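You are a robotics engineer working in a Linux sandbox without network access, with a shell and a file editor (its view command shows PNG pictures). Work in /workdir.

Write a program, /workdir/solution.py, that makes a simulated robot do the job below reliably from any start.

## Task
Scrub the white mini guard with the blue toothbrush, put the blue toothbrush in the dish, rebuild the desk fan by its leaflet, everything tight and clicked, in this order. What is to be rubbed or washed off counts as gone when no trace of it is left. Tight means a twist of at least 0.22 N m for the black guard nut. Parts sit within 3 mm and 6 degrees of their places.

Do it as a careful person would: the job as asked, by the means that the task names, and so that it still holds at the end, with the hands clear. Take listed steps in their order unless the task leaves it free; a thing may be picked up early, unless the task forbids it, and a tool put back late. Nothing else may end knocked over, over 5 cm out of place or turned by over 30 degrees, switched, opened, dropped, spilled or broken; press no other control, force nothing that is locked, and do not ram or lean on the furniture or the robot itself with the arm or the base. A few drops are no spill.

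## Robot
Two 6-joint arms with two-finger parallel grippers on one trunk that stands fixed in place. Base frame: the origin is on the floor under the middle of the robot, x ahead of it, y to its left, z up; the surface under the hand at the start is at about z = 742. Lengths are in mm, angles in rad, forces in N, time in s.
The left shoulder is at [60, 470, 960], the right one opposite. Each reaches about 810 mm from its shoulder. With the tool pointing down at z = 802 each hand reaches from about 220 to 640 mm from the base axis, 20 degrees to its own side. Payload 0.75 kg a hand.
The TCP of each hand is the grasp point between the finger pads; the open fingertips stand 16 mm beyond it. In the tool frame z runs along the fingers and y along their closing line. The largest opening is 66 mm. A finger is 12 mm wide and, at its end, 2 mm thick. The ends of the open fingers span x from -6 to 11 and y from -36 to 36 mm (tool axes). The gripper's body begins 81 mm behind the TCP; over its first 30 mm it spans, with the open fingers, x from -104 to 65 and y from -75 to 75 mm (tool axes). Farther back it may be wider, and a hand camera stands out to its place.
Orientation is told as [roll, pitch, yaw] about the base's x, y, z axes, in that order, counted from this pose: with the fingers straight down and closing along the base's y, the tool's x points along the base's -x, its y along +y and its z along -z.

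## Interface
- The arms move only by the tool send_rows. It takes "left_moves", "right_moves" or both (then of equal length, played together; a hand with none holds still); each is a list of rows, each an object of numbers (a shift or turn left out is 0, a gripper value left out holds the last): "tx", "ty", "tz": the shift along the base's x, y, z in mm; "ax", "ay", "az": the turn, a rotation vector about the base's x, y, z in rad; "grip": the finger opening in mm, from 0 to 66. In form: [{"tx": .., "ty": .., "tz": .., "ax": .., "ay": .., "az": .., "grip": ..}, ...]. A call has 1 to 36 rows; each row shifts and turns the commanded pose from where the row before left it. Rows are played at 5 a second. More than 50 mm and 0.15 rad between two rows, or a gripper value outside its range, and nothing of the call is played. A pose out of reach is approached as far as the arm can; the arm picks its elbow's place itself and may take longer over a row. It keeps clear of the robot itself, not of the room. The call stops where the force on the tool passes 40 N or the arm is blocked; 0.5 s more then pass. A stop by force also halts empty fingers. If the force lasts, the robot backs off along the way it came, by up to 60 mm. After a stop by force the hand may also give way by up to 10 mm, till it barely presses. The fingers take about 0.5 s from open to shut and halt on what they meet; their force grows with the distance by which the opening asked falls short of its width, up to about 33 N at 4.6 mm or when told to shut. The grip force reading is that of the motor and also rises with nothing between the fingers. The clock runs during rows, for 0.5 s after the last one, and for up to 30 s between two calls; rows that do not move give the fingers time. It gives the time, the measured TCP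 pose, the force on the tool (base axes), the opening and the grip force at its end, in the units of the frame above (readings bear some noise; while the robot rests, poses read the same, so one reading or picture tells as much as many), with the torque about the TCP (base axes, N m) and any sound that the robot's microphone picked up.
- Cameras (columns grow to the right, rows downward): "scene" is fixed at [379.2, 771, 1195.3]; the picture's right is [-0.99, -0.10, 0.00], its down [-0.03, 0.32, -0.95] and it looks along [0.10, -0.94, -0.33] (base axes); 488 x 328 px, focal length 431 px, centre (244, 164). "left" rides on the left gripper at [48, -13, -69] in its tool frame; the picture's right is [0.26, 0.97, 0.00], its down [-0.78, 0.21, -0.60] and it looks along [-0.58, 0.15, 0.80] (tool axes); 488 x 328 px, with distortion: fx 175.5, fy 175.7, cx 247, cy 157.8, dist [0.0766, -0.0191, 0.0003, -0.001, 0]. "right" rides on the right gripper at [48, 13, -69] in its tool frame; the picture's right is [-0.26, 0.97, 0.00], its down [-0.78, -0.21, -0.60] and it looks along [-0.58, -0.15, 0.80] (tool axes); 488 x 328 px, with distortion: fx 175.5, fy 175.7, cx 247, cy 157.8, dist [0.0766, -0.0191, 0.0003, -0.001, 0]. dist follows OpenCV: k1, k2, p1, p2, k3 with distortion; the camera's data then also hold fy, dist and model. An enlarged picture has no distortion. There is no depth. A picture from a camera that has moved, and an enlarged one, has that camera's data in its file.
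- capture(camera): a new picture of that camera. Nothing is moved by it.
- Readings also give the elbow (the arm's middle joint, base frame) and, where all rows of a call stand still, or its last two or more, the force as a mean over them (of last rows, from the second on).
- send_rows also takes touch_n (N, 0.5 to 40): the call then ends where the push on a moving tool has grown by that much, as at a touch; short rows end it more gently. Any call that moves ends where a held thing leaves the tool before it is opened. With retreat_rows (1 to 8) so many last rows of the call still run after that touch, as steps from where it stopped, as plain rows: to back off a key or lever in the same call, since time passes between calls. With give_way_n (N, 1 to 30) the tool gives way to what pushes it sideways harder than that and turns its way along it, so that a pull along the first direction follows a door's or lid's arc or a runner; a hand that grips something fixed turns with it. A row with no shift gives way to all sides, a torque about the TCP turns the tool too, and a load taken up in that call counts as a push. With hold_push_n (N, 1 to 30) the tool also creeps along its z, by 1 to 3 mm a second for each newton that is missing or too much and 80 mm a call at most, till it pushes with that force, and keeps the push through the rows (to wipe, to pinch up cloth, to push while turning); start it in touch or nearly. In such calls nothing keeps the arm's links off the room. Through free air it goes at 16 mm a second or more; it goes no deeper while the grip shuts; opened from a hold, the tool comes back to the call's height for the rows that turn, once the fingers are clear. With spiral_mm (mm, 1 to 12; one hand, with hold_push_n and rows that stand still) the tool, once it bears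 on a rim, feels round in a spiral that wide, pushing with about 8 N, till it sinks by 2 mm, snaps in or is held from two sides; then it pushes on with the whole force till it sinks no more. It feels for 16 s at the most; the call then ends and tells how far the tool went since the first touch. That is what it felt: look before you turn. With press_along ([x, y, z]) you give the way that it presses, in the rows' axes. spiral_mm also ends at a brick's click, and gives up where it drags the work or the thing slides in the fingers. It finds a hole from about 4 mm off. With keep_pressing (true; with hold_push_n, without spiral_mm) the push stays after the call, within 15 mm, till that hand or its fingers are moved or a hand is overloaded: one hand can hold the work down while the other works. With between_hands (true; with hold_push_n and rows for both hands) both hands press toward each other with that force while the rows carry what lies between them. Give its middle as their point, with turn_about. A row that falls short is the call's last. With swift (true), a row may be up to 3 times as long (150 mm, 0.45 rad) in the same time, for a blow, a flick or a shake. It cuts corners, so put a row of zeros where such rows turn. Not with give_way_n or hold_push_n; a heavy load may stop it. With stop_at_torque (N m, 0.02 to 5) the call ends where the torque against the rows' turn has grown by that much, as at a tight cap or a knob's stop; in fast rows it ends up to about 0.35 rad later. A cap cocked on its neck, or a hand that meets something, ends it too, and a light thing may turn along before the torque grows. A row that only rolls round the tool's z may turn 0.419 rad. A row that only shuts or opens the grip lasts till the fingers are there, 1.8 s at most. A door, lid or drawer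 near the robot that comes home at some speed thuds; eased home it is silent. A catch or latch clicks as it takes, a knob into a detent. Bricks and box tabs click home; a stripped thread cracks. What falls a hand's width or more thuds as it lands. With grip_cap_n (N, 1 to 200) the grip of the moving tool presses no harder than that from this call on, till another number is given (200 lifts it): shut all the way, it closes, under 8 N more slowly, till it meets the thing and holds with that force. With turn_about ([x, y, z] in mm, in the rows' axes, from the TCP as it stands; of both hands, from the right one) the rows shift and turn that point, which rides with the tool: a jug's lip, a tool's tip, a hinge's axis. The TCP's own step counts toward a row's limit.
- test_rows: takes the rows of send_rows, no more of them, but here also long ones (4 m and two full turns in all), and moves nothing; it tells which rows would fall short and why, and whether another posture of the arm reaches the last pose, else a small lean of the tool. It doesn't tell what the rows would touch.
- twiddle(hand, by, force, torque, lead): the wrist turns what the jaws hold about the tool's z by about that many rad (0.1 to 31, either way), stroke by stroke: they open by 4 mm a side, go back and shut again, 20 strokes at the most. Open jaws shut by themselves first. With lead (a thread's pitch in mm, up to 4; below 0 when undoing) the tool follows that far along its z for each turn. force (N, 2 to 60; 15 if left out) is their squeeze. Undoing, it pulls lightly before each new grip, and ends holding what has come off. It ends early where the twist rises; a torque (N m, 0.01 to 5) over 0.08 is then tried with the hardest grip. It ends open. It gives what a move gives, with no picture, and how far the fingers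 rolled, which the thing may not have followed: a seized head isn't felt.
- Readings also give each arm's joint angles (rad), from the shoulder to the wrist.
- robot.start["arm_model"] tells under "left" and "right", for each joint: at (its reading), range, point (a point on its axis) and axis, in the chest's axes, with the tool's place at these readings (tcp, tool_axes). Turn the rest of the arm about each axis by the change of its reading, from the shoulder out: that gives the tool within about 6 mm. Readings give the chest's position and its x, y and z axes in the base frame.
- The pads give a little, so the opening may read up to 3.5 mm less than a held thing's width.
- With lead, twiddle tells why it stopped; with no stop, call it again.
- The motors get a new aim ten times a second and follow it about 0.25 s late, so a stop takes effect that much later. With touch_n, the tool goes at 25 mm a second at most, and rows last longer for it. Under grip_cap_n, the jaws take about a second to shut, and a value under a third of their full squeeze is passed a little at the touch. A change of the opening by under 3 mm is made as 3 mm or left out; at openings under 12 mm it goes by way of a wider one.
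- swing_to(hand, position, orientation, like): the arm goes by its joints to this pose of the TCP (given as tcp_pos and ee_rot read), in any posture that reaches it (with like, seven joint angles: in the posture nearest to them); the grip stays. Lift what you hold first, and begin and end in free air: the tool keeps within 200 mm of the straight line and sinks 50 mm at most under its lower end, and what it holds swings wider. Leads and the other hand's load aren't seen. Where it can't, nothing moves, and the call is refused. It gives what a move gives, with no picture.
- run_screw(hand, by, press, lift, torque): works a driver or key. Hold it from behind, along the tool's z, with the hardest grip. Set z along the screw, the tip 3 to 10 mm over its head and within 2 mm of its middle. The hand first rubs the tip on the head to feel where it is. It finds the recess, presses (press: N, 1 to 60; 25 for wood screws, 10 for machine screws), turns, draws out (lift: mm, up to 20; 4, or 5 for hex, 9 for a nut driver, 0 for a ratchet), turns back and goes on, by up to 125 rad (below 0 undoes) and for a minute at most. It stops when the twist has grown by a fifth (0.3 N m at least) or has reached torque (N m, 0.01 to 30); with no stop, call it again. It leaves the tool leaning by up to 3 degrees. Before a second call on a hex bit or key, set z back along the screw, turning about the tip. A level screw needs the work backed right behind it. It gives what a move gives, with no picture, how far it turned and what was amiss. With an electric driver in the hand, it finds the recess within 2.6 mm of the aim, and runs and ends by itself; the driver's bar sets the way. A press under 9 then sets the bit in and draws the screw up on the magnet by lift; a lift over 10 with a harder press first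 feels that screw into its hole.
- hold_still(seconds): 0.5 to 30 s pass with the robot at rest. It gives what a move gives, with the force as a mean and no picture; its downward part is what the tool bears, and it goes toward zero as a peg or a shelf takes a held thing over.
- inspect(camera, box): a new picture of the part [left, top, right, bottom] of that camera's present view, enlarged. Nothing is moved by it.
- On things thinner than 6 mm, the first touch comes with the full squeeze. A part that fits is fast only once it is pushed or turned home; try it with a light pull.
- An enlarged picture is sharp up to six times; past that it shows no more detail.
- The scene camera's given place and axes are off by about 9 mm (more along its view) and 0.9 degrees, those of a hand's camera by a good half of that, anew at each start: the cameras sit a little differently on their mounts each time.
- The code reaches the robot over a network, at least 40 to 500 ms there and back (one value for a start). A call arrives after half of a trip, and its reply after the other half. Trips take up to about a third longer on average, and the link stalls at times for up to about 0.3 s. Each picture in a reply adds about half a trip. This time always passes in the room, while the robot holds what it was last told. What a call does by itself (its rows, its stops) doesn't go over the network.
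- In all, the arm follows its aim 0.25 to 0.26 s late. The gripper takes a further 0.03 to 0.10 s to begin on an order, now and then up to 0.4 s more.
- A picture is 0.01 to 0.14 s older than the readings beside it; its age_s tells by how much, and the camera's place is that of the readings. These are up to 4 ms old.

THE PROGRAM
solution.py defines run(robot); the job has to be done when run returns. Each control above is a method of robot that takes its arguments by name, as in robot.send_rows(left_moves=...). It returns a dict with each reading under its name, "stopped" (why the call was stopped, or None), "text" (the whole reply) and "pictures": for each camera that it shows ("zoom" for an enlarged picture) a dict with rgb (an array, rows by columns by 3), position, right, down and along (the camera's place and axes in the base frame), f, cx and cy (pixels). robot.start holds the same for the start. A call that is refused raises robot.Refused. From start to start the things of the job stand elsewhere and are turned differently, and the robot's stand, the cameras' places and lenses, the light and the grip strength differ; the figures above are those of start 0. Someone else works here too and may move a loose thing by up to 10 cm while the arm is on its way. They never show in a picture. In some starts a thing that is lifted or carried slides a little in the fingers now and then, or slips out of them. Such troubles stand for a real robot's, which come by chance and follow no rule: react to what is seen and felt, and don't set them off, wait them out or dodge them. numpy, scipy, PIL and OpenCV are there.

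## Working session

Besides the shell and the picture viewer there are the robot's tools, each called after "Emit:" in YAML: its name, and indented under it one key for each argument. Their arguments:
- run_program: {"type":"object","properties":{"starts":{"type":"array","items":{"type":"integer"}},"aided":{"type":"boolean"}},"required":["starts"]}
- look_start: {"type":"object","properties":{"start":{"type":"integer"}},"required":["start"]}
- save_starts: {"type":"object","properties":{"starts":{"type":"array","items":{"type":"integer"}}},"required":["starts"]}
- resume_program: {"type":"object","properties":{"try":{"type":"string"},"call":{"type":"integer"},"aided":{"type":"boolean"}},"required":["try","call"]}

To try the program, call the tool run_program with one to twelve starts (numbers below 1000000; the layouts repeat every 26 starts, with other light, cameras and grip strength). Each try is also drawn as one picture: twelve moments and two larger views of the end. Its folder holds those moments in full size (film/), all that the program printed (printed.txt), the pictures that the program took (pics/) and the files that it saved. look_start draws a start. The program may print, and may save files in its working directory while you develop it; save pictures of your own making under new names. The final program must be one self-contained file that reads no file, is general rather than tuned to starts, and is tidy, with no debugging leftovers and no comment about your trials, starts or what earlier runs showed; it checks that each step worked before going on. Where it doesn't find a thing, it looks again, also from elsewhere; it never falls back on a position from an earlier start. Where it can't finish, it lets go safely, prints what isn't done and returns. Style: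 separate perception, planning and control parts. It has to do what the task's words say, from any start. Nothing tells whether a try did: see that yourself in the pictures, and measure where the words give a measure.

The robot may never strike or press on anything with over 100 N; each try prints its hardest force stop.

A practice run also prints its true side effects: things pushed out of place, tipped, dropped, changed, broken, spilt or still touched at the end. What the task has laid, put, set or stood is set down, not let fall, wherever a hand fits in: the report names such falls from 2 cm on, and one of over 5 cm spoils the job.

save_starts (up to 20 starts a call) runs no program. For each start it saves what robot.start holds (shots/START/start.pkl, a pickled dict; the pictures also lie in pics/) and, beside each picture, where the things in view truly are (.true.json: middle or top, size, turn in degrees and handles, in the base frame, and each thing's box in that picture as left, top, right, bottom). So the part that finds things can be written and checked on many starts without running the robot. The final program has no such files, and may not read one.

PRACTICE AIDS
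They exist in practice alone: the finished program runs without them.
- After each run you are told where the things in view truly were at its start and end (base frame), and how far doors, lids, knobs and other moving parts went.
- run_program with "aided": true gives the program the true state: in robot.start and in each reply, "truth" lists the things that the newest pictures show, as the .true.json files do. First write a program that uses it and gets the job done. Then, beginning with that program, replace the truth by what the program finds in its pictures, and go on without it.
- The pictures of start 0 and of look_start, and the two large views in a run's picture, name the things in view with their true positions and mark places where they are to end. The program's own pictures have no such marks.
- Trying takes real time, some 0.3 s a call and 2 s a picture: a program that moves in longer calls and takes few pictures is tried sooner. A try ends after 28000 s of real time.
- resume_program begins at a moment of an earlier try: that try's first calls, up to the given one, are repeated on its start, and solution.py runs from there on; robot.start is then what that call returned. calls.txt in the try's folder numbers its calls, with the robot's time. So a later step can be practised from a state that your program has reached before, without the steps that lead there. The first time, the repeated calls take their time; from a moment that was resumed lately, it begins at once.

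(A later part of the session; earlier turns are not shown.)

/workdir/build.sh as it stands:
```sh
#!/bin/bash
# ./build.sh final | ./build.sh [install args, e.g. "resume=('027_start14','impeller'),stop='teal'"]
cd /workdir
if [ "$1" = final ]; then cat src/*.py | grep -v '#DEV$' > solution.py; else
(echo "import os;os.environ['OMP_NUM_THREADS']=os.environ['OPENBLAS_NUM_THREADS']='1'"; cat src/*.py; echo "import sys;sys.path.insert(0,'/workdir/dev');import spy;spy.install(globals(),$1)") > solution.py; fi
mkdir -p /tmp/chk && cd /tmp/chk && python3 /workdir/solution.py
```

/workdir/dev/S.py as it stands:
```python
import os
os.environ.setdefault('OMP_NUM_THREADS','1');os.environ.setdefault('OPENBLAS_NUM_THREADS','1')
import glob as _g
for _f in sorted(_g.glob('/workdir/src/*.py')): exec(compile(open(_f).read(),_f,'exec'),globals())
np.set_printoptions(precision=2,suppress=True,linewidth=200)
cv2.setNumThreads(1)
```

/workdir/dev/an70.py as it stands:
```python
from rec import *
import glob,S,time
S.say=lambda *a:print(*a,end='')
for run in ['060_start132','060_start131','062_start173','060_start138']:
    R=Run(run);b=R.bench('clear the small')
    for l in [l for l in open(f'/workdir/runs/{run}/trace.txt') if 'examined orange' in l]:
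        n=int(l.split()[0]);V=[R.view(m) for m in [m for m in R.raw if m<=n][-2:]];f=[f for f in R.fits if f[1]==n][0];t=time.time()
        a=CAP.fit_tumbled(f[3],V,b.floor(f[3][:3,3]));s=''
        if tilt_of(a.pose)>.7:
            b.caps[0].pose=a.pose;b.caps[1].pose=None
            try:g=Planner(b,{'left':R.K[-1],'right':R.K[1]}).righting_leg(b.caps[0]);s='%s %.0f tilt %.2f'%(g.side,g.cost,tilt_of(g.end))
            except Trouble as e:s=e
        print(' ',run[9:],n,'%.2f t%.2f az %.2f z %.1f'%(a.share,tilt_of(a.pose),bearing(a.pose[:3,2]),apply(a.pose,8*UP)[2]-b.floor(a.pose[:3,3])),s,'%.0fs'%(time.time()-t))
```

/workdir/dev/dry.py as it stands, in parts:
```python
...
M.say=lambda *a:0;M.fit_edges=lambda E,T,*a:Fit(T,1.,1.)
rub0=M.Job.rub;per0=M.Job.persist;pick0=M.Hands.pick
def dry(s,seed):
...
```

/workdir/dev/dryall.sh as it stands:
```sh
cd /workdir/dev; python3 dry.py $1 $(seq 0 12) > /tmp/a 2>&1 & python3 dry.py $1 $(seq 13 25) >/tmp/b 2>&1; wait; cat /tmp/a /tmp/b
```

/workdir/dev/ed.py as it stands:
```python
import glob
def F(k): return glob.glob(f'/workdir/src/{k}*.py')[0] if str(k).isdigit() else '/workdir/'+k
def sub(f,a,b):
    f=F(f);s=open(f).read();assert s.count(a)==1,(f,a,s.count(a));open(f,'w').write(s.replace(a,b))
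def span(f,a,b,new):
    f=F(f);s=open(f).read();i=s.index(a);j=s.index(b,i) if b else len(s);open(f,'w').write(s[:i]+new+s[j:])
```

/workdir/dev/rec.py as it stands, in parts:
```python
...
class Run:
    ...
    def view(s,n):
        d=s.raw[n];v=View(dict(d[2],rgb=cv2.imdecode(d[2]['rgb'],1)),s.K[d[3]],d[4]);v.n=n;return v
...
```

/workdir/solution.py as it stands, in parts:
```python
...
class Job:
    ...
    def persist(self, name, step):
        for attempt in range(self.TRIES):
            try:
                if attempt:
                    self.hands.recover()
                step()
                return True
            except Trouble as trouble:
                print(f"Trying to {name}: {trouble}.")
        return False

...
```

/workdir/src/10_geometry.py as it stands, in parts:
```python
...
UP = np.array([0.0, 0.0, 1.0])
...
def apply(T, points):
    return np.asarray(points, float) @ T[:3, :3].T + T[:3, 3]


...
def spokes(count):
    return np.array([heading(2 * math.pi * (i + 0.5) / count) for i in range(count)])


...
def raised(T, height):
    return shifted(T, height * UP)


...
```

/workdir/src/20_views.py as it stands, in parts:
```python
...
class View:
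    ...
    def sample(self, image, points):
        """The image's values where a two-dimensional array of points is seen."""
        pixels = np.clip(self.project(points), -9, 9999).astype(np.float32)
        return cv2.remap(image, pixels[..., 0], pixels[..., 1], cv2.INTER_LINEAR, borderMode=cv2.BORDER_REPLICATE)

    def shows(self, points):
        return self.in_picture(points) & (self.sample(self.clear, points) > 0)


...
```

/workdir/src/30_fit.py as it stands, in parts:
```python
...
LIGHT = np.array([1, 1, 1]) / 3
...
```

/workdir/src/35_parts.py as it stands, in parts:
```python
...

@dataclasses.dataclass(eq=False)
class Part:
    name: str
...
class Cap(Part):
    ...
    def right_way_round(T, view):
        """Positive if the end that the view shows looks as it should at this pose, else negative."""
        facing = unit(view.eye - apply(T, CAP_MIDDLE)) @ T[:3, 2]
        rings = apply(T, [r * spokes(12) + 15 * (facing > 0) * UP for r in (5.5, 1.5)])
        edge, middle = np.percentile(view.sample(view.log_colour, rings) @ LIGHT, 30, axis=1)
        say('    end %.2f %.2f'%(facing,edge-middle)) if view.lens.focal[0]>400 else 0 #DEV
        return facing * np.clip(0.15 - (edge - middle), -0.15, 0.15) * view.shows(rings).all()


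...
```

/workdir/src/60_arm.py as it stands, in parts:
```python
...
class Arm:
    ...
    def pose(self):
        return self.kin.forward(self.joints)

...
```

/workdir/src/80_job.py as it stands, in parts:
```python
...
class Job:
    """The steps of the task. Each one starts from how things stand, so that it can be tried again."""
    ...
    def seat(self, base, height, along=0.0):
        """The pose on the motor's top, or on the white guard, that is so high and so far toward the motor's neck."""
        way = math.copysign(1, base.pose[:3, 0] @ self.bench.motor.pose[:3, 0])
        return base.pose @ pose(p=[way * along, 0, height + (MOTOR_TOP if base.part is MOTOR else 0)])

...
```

View /workdir/v/a.png

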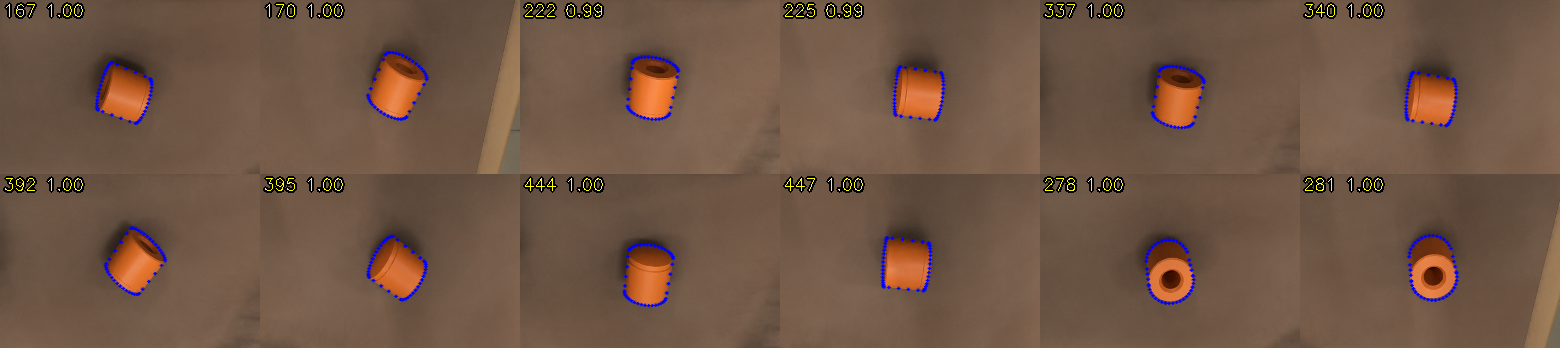

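```bash
cd /workdir/dev && cat > /tmp/e.py <<'EOF'
from ed import *
span(35,'        rings = apply(T, [r * spokes(12)','@dataclasses.dataclass(eq=False)\nclass Guard','''        rings = apply(T, [[r * spokes(12) + (z + 14.4 * (facing > 0)) * UP for z in np.arange(-2, 2.1, 0.4)] for r in (5.5, 1.5)])
        edge, middle = np.percentile(view.sample(view.log_colour, rings) @ LIGHT, 30, axis=2)
        say('    end %.2f %.2f'%(facing,(edge-middle).max())) if view.lens.focal[0]>400 else 0 #DEV
        return facing * np.clip(0.22 - (edge - middle).max(), -0.15, 0.15) * view.shows(rings).all()


''')
EOF
python3 - < /tmp/e.py && sed -i "s/for run in \[.*\]:/for run in ['065_start161','065_start156','060_start132','060_start131','062_start173']:/; s/        if tilt_of(a.pose)>.7:/        if 0:/" an70.py && python3 an70.py
```

```text
Traceback (most recent call last):
  File "/workdir/dev/an70.py", line 5, in <module>
    R=Run(run);b=R.bench('clear the small')
                 ~~~~~~~^^^^^^^^^^^^^^^^^^^
  File "/workdir/dev/rec.py", line 25, in bench
    st=[d for d in s.cks if word in d[3]][0][4];b=Bench();b.plane,b.fixtures=st['plane'],st['fixtures']
       ~~~~~~~~~~~~~~~~~~~~~~~~~~~~~~~~~~^^^
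IndexError: list index out of range
```

```bash
cd /workdir/dev && sed -i "s/R.bench('clear the small')/R.bench('drop' if '065' in run else 'clear the small')/" an70.py && python3 an70.py
```

```text
Traceback (most recent call last):
  File "/workdir/dev/an70.py", line 8, in <module>
    a=CAP.fit_tumbled(f[3],V,b.floor(f[3][:3,3]));s=''
  File "/workdir/src/35_parts.py", line 63, in fit_tumbled
    axis = fit.pose[:3, 2] * (1 if sum(self.right_way_round(fit.pose, view) for view in views) >= 0 else -1)
                                   ~~~^^^^^^^^^^^^^^^^^^^^^^^^^^^^^^^^^^^^^^^^^^^^^^^^^^^^^^^^
  File "/workdir/src/35_parts.py", line 63, in <genexpr>
    axis = fit.pose[:3, 2] * (1 if sum(self.right_way_round(fit.pose, view) for view in views) >= 0 else -1)
                                       ~~~~~~~~~~~~~~~~~~~~^^^^^^^^^^^^^^^^
  File "/workdir/src/35_parts.py", line 74, in right_way_round
    edge, middle = np.percentile(view.sample(view.log_colour, rings) @ LIGHT, 30, axis=2)
                                 ~~~~~~~~~~~^^^^^^^^^^^^^^^^^^^^^^^^
  File "/workdir/src/20_views.py", line 106, in sample
    return cv2.remap(image, pixels[..., 0], pixels[..., 1], cv2.INTER_LINEAR, borderMode=cv2.BORDER_REPLICATE)
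           ~~~~~~~~~^^^^^^^^^^^^^^^^^^^^^^^^^^^^^^^^^^^^^^^^^^^^^^^^^^^^^^^^^^^^^^^^^^^^^^^^^^^^^^^^^^^^^^^^^^
cv2.error: OpenCV(4.12.0) /io/opencv/modules/imgproc/src/imgwarp.cpp:1821: error: (-215:Assertion failed) ((map1.type() == CV_32FC2 || map1.type() == CV_16SC2) && map2.empty()) || (map1.type() == CV_32FC1 && map2.type() == CV_32FC1) in function 'remap'
```

```bash
cd /workdir/dev && cat > /tmp/e.py <<'EOF'
from ed import *
span(35,'        rings = apply(T, [[r * spokes(12)','@dataclasses.dataclass(eq=False)\nclass Guard','''        depths = (14.4 * (facing > 0) + np.arange(-2, 2.1, 0.4))[:, None, None] * UP
        edge, middle = (np.percentile(view.sample(view.log_colour, apply(T, r * spokes(12) + depths)) @ LIGHT, 30, axis=1)
                        for r in (5.5, 1.5))
        say('    end %.2f %.2f'%(facing,(edge-middle).max())) if view.lens.focal[0]>400 else 0 #DEV
        return facing * np.clip(0.22 - (edge - middle).max(), -0.15, 0.15) * view.shows(apply(T, depths)).all()


''')
EOF
python3 - < /tmp/e.py && python3 an70.py
```

```text
    end 0.77 -0.01    end 0.78 -0.01  161 126 1.00 t0.00 az -3.11 z 7.8  1s
    end -0.25 0.13    end -0.40 0.24  161 170 1.00 t1.57 az -1.96 z 7.1  1s
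    end 0.38 0.58    end -0.22 0.00  161 225 0.98 t1.57 az -0.28 z 7.2  1s
    end 0.88 1.63    end 0.88 1.46  161 281 1.00 t3.14 az 0.88 z 6.9  1s
    end 0.39 0.53    end -0.24 0.02  161 340 1.00 t1.57 az -0.31 z 6.8  1s
    end 0.30 0.57    end -0.37 0.04  161 395 1.00 t1.57 az -0.75 z 7.1  1s
    end 0.44 -0.01    end -0.15 0.05  161 447 1.00 t1.57 az 2.89 z 7.5  1s
    end 0.88 -0.08    end 0.89 -0.12  161 504 1.00 t0.00 az -2.36 z 7.1  1s
    end 0.77 -0.03    end 0.78 -0.01  161 549 1.00 t0.00 az 3.00 z 8.0  1s
    end 0.88 -0.08    end 0.89 -0.13  161 595 1.00 t0.00 az -2.72 z 6.8  1s
    end 0.78 -0.03    end 0.78 -0.04  156 124 1.00 t0.00 az 0.32 z 8.4  1s
    end -0.18 0.00    end -0.51 0.07  156 175 0.99 t1.57 az 3.13 z 7.5  1s
    end 0.15 0.03    end -0.36 0.28  156 231 0.91 t1.57 az 1.78 z 7.9  1s
    end 0.89 -0.06    end 0.93 -0.06  156 291 1.00 t0.00 az -0.40 z 8.3  1s
    end 0.83 -0.04    end 0.84 -0.06  156 337 1.00 t0.00 az 0.39 z 8.5  1s
    end 0.93 -0.08    end 0.89 -0.02  156 386 1.00 t0.00 az -2.47 z 7.2  1s
    end 0.78 -0.04    end 0.71 -0.02  132 118 1.00 t0.00 az 1.88 z 7.9  1s
    end 0.19 0.02    end -0.61 0.89  132 186 0.86 t1.57 az 1.59 z 7.1  1s
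    end 0.19 0.31    end -0.44 0.03  132 878 0.98 t1.57 az -1.10 z 7.4  1s
    end 0.88 -0.16    end 0.93 -0.11  131 122 1.00 t0.00 az 1.04 z 6.1  1s
    end 0.83 -0.01    end 0.83 -0.05  131 172 1.00 t0.00 az 2.74 z 7.8  1s
    end 0.89 -0.14    end 0.89 -0.06  173 1192 1.00 t0.00 az 2.51 z 8.5  1s
    end 0.83 -0.14    end 0.84 -0.04  173 1243 1.00 t0.00 az 0.43 z 8.6  1s
```

```bash
cd /workdir/dev && cat > /tmp/e.py <<'EOF'
from ed import *
sub(35,'np.clip(0.22 - (edge - middle).max(), -0.15, 0.15)','np.clip(0.13 - (edge - middle).max(), -0.15, 0.15)')
EOF
python3 - < /tmp/e.py && cd .. && ./build.sh "troubles=7" && cp -r src old/src_066 && bash dev/dryall.sh | cut -c1-210
```

```text
0 blR4 wwworR10 orR10 whR0 Trying to mount the white guard: the white mini guard does not sit in its place.  583s/8
1 whL0 blR3 wwwwworR12 orR11 whR0 Trying to mount the white guard: the white mini guard does not sit in its place.  700s/9
2 whL0 blR3 wwwworR12 orR11 whR1 nuL2 yeL5 teR13 Trying to mount the teal guard: the teal front guard does not sit in its place.  897s/21
3 whL0 blR7 wwwworL22 orR11 whL0 nuL1 yeL2 teR15 Trying to mount the teal guard: the teal front guard does not sit in its place. {'r:white:mounttea': 3} 925s/18
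4 whL0 blR11 wwwwwhR0 nuL1 yeL1 teR21 teL2 Trying to mount the teal guard: the teal front guard does not sit in its place.  895s/19
5 blR4 wwwnuR37 orR10 orR11 whR0 nuR0 yeL22 yeR0 teR2 Trying to mount the teal guard: the teal front guard does not sit in its place. {'l:fix:scrubwhi': 2} 872s/13
6 whL0 blR3 wwwworR14 orR11 whR0 Trying to mount the white guard: the white mini guard does not sit in its place.  637s/9
7 whL0 blR4 wwworR15 orR17 whR0 nuL8 nuR0 yeL32 yeR1 teR12 Trying to mount the teal guard: the teal front guard does not sit in its place.  943s/20
8 whL0 blR3 wwwworR10 orR26 whR0 Trying to mount the white guard: the white mini guard does not sit in its place. {'r:motor:clearsma': 1} 661s/11
9 whL0 blR3 wwwworR12 orR11 whL0 nuL2 yeL5 teR11 Trying to mount the teal guard: the teal front guard does not sit in its place.  892s/20
10 whL0 blR4 wwworR10 whR0 nuL9 nuR0 yeL17 yeR0 teR2 Trying to mount the teal guard: the teal front guard does not sit in its place.  876s/12
11 whL0 blR3 wwwwnuR22 orR11 whL0 nuR0 yeL6 teR1 Trying to mount the teal guard: the teal front guard does not sit in its place.  891s/13
12 whL0 blR3 wwwworR14 orL17 whL2 Trying to mount the white guard: the white mini guard does not sit in its place.  682s/10
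13 blR3 wwwworR10 orR10 whR1 nuL5 yeL6 teR1 Trying to mount the teal guard: the teal front guard does not sit in its place.  860s/13
14 whL0 blR3 wworR13 orR13 whR1 nuL9 nuR0 yeL14 yeR0 teR2 Trying to mount the teal guard: the teal front guard does not sit in its place.  870s/14
15 whL0 blR3 wwworR10 whL0 nuL4 yeL6 teR1 Trying to mount the teal guard: the teal front guard does not sit in its place.  831s/12
16 blR3 wwwnuR22 orR10 whR0 nuR0 yeL6 teR1 Trying to mount the teal guard: the teal front guard does not sit in its place.  810s/13
17 whL0 blR16 wwwwwworL21 orR13 whR0 nuL1 yeL2 teR15 Trying to mount the teal guard: the teal front guard does not sit in its place. {'r:white:mounttea': 3} 988s/20
18 blR3 wwworR10 orR10 whR0 Trying to mount the white guard: the white mini guard does not sit in its place.  587s/9
19 whL0 blR3 wwwworR10 whR0 nuL3 yeL4 teR11 Trying to mount the teal guard: the teal front guard does not sit in its place.  852s/17
20 blR3 wwworR26 whR0 nuL4 yeL6 teR1 Trying to mount the teal guard: the teal front guard does not sit in its place. {'r:motor:clearsma': 3} 790s/12
21 whL0 blR4 wwwworL44 whR0 nuL2 yeL5 teR11 Trying to mount the teal guard: the teal front guard does not sit in its place.  867s/18
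22 whL0 blR3 wwwnuR22 orR10 whR0 Trying to mount the white guard: the white mini guard does not sit in its place.  604s/9
23 whL0 blR3 wwwworR12 orR11 whL1 nuL3 yeL3 teR11 Trying to mount the teal guard: the teal front guard does not sit in its place.  895s/19
24 whL0 blR4 wwwworL15 whL0 nuL3 yeL5 teR11 Trying to mount the teal guard: the teal front guard does not sit in its place.  873s/17
25 whL0 blR3 wwwworR12 orR12 whR0 nuL3 yeL5 teR9 Trying to mount the teal guard: the teal front guard does not sit in its place.  891s/13
```

```bash
cd /workdir && sed -n '/^Fit = /,$p' src/30_fit.py; grep -n 'def layout' -A22 dev/plantest.py; grep -n 'def wrap' -A3 src/10_geometry.py; grep -n 'def yaw_of' -A3 src/10_geometry.py
```

```text
Fit = collections.namedtuple("Fit", "pose share turn_share", defaults=(0.0, 0.0))


def refine(edges, T, guess, views, freedom, pixel):
    """Draws the pose T onto the nearest edges in the pictures."""
    firmness = np.linalg.inv(freedom.T @ freedom)
    for window in (2.5, 2.0, 1.5, 1.0, 0.7, 0.5, 0.4):
        profiles = Profiles(edges, T, views, 2.5 * window + 4 * pixel)
        if len(profiles.rows) < 12:
            return Fit(guess)
        slack = window + profiles.pixel
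        offsets, strength = profiles.peaks(slack)
        weight = np.minimum(strength / 0.2, 1) ** 2 / (1 + (2 * offsets / slack) ** 2) ** 2 / (0.3 + 0.5 * profiles.pixel) ** 2
        J = profiles.moves
        T = nudged(T, np.linalg.solve(J.T * weight @ J + firmness, J.T * weight @ offsets - firmness @ difference(T, guess)))
    on_edge = (np.abs(offsets) < 0.5 + 0.7 * profiles.pixel) & (strength > 0.08)
    lever = np.abs(J[:, 3:] @ T[:3, 2])
    return Fit(T, float(on_edge.mean()), float((lever @ on_edge + 80) / (lever.sum() + 200)))


def fit_edges(edges, guess, views, freedom, reach=8.0):
    """The pose near the guess at which the edges best match the pictures.

    The rows of `freedom` are the twists by which the guess may well be off.
    """
    profiles = Profiles(edges, guess, views, 1.3 * reach)
    if len(profiles.rows) < 12:
        return Fit(guess)
    effect = np.abs(freedom @ profiles.moves.T).max(1)
    starts = [guess]
    if ways := [i for i in np.argsort(-effect)[:3] if effect[i] > 1.5]:
        steps = [np.linspace(-1, 1, 17) * min(2.5, reach / effect[i]) for i in ways]
        starts.append(nudged(guess, profiles.best_shift(np.array(list(itertools.product(*steps))) @ freedom[ways])))
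    return max((refine(edges, T, guess, views, freedom, np.median(profiles.pixel)) for T in starts),
               key=lambda fit: fit.share + 0.3 * fit.turn_share)


def leeway(shift, height, tilt, turn):
    return np.diag([shift, shift, height, tilt, tilt, turn])


def fit_loosely(edges, guess, views):
    """Like fit_edges, for a part whose height and slant are hardly known."""
    for freedom in (leeway(5, 0.1, 0.001, 0.04), leeway(0.1, 12, 0.12, 0.001)) * 2 + (leeway(3, 3, 0.1, 0.03),):
        fit = fit_edges(edges, guess, views, freedom, 12)
        guess = fit.pose
    return fit


def play_in_fingers(tool, origin):
    """The twists by which a held part, with its origin here, may have slid or pivoted."""
    axes, lever = tool[:3, :3].T, origin - (tool @ PAD)[:3, 3]
    twists = np.block([[axes, np.zeros((3, 3))], [np.cross(axes, lever), axes]])
    return twists * np.array([2.5, 0.8, 2.0, 0.03, 0.06, 0.05])[:, None]


def fit_held(edges, T, views, tool):
    """The best fit for a part that the tool took at T and that may have slid or pivoted in the fingers since."""
    pad, best = tool @ PAD, Fit(T)
    guesses = [raised(pad @ pose(rot_y(pivot)) @ inverse(pad) @ T, -drop)
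               for pivot in (0, 0.12, -0.12, 0.24, -0.24, 0.38, -0.38, 0.55, -0.55) for drop in (0, 3, 6)]
    guesses += [nudged(T, twist) for twist in np.random.default_rng(0).normal(0, 2, (50, 6)) @ play_in_fingers(tool, T[:3, 3])]
    for guess in guesses:
        fit = fit_edges(edges, guess, views, play_in_fingers(tool, guess[:3, 3]), 12)
        if fit.share > 1.15 * best.share:
            best = fit
        if best.share > 0.68:
            break
    return best


3:def layout(s):
4-    T={}
5-    for d in (s,s+26):
6-      for f in glob.glob(f'/workdir/shots/{d}/pics/000_*.true.json'):
7-        for t in json.load(open(f))['things']:
8-            if 'centre' in t and all(norm(np.subtract(t['centre'][:2],o[:2]))>8 for o in T.get(t['name'],[])): T.setdefault(t['name'],[]).append((*t['centre'][:2],math.radians(t.get('yaw',0))))
9-    b=Bench();te=T['teal front guard'][0];d=T.get('dish',[(te[0]-350,te[1]-10,0)])[0];S=lambda t,a=0:b.standing(t,t[2]+a)
10-    b.motor.pose=b.standing([d[0]+120,d[1]+25]);b.dish.pose=b.standing(d,math.pi/2);b.teal.pose=S(te,math.pi/2);b.white.pose=S(T['white mini guard'][0],math.pi/2)
11-    b.brush.pose=S(T['blue toothbrush'][0],math.pi);b.impeller.pose=S(T['yellow impeller'][0]);b.nut.pose=S(T['black guard nut'][0])
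12-    for c,t in zip(b.caps,T['orange rim cap']+[(497,-85,0)]): c.pose=S(t)
13-    b.furnish();return b
14-if __name__=='__main__':
15-  K={h:Kinematics(h) for h in SIDES};PARK={h:pose(tool_rotation(0),[290,-440*K[h].sign,1000]) for h in SIDES}
16-  for s in map(int,sys.argv[1:]):
17-    b=layout(s);P=Planner(b,K);M=raised(b.motor.pose,MOTOR_TOP);t0=time.time();out=[]
18-    def do(t,leg,tag):
19-        k=K[leg.side];g=leg.grasp.tool;pts=np.vstack([hand_points(t.part.width),apply(inverse(g),outline(t.part.solids))])
20-        r0=route(k,PARK[leg.side],backed(leg.start@g,45),hand_points(t.part.opening),b.solids(),742)
21-        r=route(k,leg.start@g,raised(leg.end@g,20),pts,b.solids(t),742);room=min(gaps(apply(T,pts),b.solids(t)).min() for l in r for T in l)
22-        out.append(f"{tag}{leg.side[0].upper()}{leg.cost:.0f}/{math.acos(-g[2,2]):.1f}/z{max(T[2,3] for l in r for T in l)-742:.0f}"+(f'/room{room:.0f}' if room<5 and t is not b.brush else '')+('/side' if len(r)>3 else '')+(f'@{leg.end[0,3]-M[0,3]:.0f},{leg.end[1,3]-M[1,3]:.0f}' if leg.end[2,3]<750 and t is not b.brush else ''));t.pose=leg.end
23-    try:
24-        sc=[P.stroke('left',HEAD_GRASP.tool,k)[0] for k in range(8)];out.append('scrub%.0f'%max(sc))
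25-        do(b.brush,P.next_leg(b.brush,b.dish.pose@pose(rot_y(-.07),[0,0,-3]))[0],'B')
74:def wrap(angle, period=2 * math.pi):
75-    return (angle + period / 2) % period - period / 2
76-
77-
90:def yaw_of(T):
91-    return bearing(T[:3, 0])
92-
93-
```

```bash
cd /workdir/dev && cat > /tmp/e.py <<'EOF'
from ed import *
sub('dev/dry.py',"rub0=M.Job.rub;","conf0=M.Job.confirm\ndef conf(j,a,t,seat,*h):\n    if -2.8<t.pose[2,3]-seat[2,3]<-2.2: t.pose=raised(t.pose,2.5)\n    return conf0(j,a,t,seat,*h)\nM.Job.confirm=conf\nrub0=M.Job.rub;")
EOF
python3 - < /tmp/e.py && cd .. && bash dev/dryall.sh | cut -c1-190
```

```text
0 blR4 wwworR10 orR10 whR0 nuL11 nuR1 yeL16 yeR0 teR2 orR2 orR3  970s/15
1 whL0 blR3 wwwwworR12 orR11 whR0 nuL4 yeL3 teR11 orR5 orR3  1033s/21
2 whL0 blR3 wwwworR12 orR11 whR1 nuL3 yeL5 teR13 orR5 orR3  993s/23
3 whL0 blR7 wwwworL22 orR11 whL0 nuL2 yeL2 teR16 orL16 orR9 orR3 {'r:white:mounttea': 2} 1065s/22
4 whL0 blR11 wwwwwhR0 nuL2 yeL1 teR21 teL2 orL19 orR9 orL6  1044s/22
5 blR4 wwwnuR37 orR10 orR11 whR0 nuR1 yeL22 yeR0 teR2 orR2 orR3 {'l:fix:scrubwhi': 2} 973s/14
6 whL0 blR3 wwwworR14 orR11 whR0 nuL3 yeL5 teR8 orR5 orR3 {'r:motor:mounttea': -1, 'r:white:mounttea': 2} 973s/13
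7 whL0 blR4 wwworR15 orR17 whR0 nuL9 nuR1 yeL32 yeR1 teR12 orR4 orR3  1038s/21
8 whL0 blR3 wwwworR10 orR26 whR0 nuL5 yeL6 teR1 orR2 orR3 {'r:motor:clearsma': 1} 994s/16
9 whL0 blR3 wwwworR12 orR11 whL0 nuL3 yeL5 teR11 orR5 orR3  992s/22
10 whL0 blR4 wwworR10 whR0 nuL10 nuR1 yeL17 yeR0 teR2 orL9 orR2 orR3  1013s/16
11 whL0 blR3 wwwwnuR22 orR11 whL0 nuR1 yeL6 teR1 orL11 orR2 orR3  1029s/17
12 whL0 blR3 wwwworR14 orL17 whL2 nuL3 yeL4 teR11 orR5 orR3  1012s/21
13 blR3 wwwworR10 orR10 whR1 nuL5 yeL6 teR1 orR2 orR3  957s/15
14 whL0 blR3 wworR13 orR13 whR1 nuL9 nuR1 yeL14 yeR0 teR2 orR2 orR3  966s/16
15 whL0 blR3 wwworR10 whL0 nuL5 yeL6 teR1 orR2 orL11 orR3  971s/16
16 blR3 wwwnuR22 orR10 whR0 nuR1 yeL6 teR1 orR2 orR8  911s/14
17 whL0 blR16 wwwwwworL21 orR13 whR0 nuL2 yeL2 teR15 orL16 orR9 orR3 {'r:white:mounttea': 2} 1129s/24
18 blR3 wwworR10 orR10 whR0 nuL10 nuR1 yeL18 yeR1 teR2 orR2 orR3  978s/16
19 whL0 blR3 wwwworR10 whR0 nuL3 yeL4 teR11 orL16 orR5 orR3  996s/21
20 blR3 wwworR26 whR0 nuL5 yeL6 teR1 orL10 orR2 orR3 {'r:motor:clearsma': 3} 928s/15
21 whL0 blR4 wwwworL44 whR0 nuL3 yeL5 teR11 orL15 orR6 orL9  1021s/22
22 whL0 blR3 wwwnuR22 orR10 whR0 nuR1 yeL13 yeR0 teR1 orL10 orR2 orR3  994s/17
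23 whL0 blR3 wwwworR12 orR11 whL1 nuL3 yeL3 teR11 orR5 orR3  995s/21
24 whL0 blR4 wwwworL15 whL0 nuL3 yeL5 teR11 orL12 orR5 orR3  1028s/22
25 whL0 blR3 wwwworR12 orR12 whR0 nuL3 yeL5 teR9 orR5 orR3  990s/14
```

```bash
cd /workdir/dev && cat > /tmp/e.py <<'EOF'
from ed import *
sub(80,"            except Trouble as trouble:\n                print(f\"Trying","            except (Trouble, ValueError, cv2.error) as trouble:\n                print(f\"Trying")
EOF
python3 - < /tmp/e.py && cd .. && ./build.sh final && cat src/00_head.py && grep -n 'say(\|#DEV\|open(' solution.py; awk 'length>140' solution.py | wc -l; wc -l solution.py; python3 -m pyflakes solution.py 2>&1 | head; cp solution.py old/solution_066.py
```

```text
"""Scrub the white guard, put the toothbrush in the dish and rebuild the desk fan."""

import collections
import contextlib
import dataclasses
import functools
import itertools
import math

import cv2
import numpy as np
from scipy import ndimage, sparse
from scipy.sparse.csgraph import connected_components
from scipy.spatial import ConvexHull
from scipy.spatial.distance import cdist
from scipy.spatial.transform import Rotation


1
2453 solution.py
python3.13: No module named pyflakes
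```

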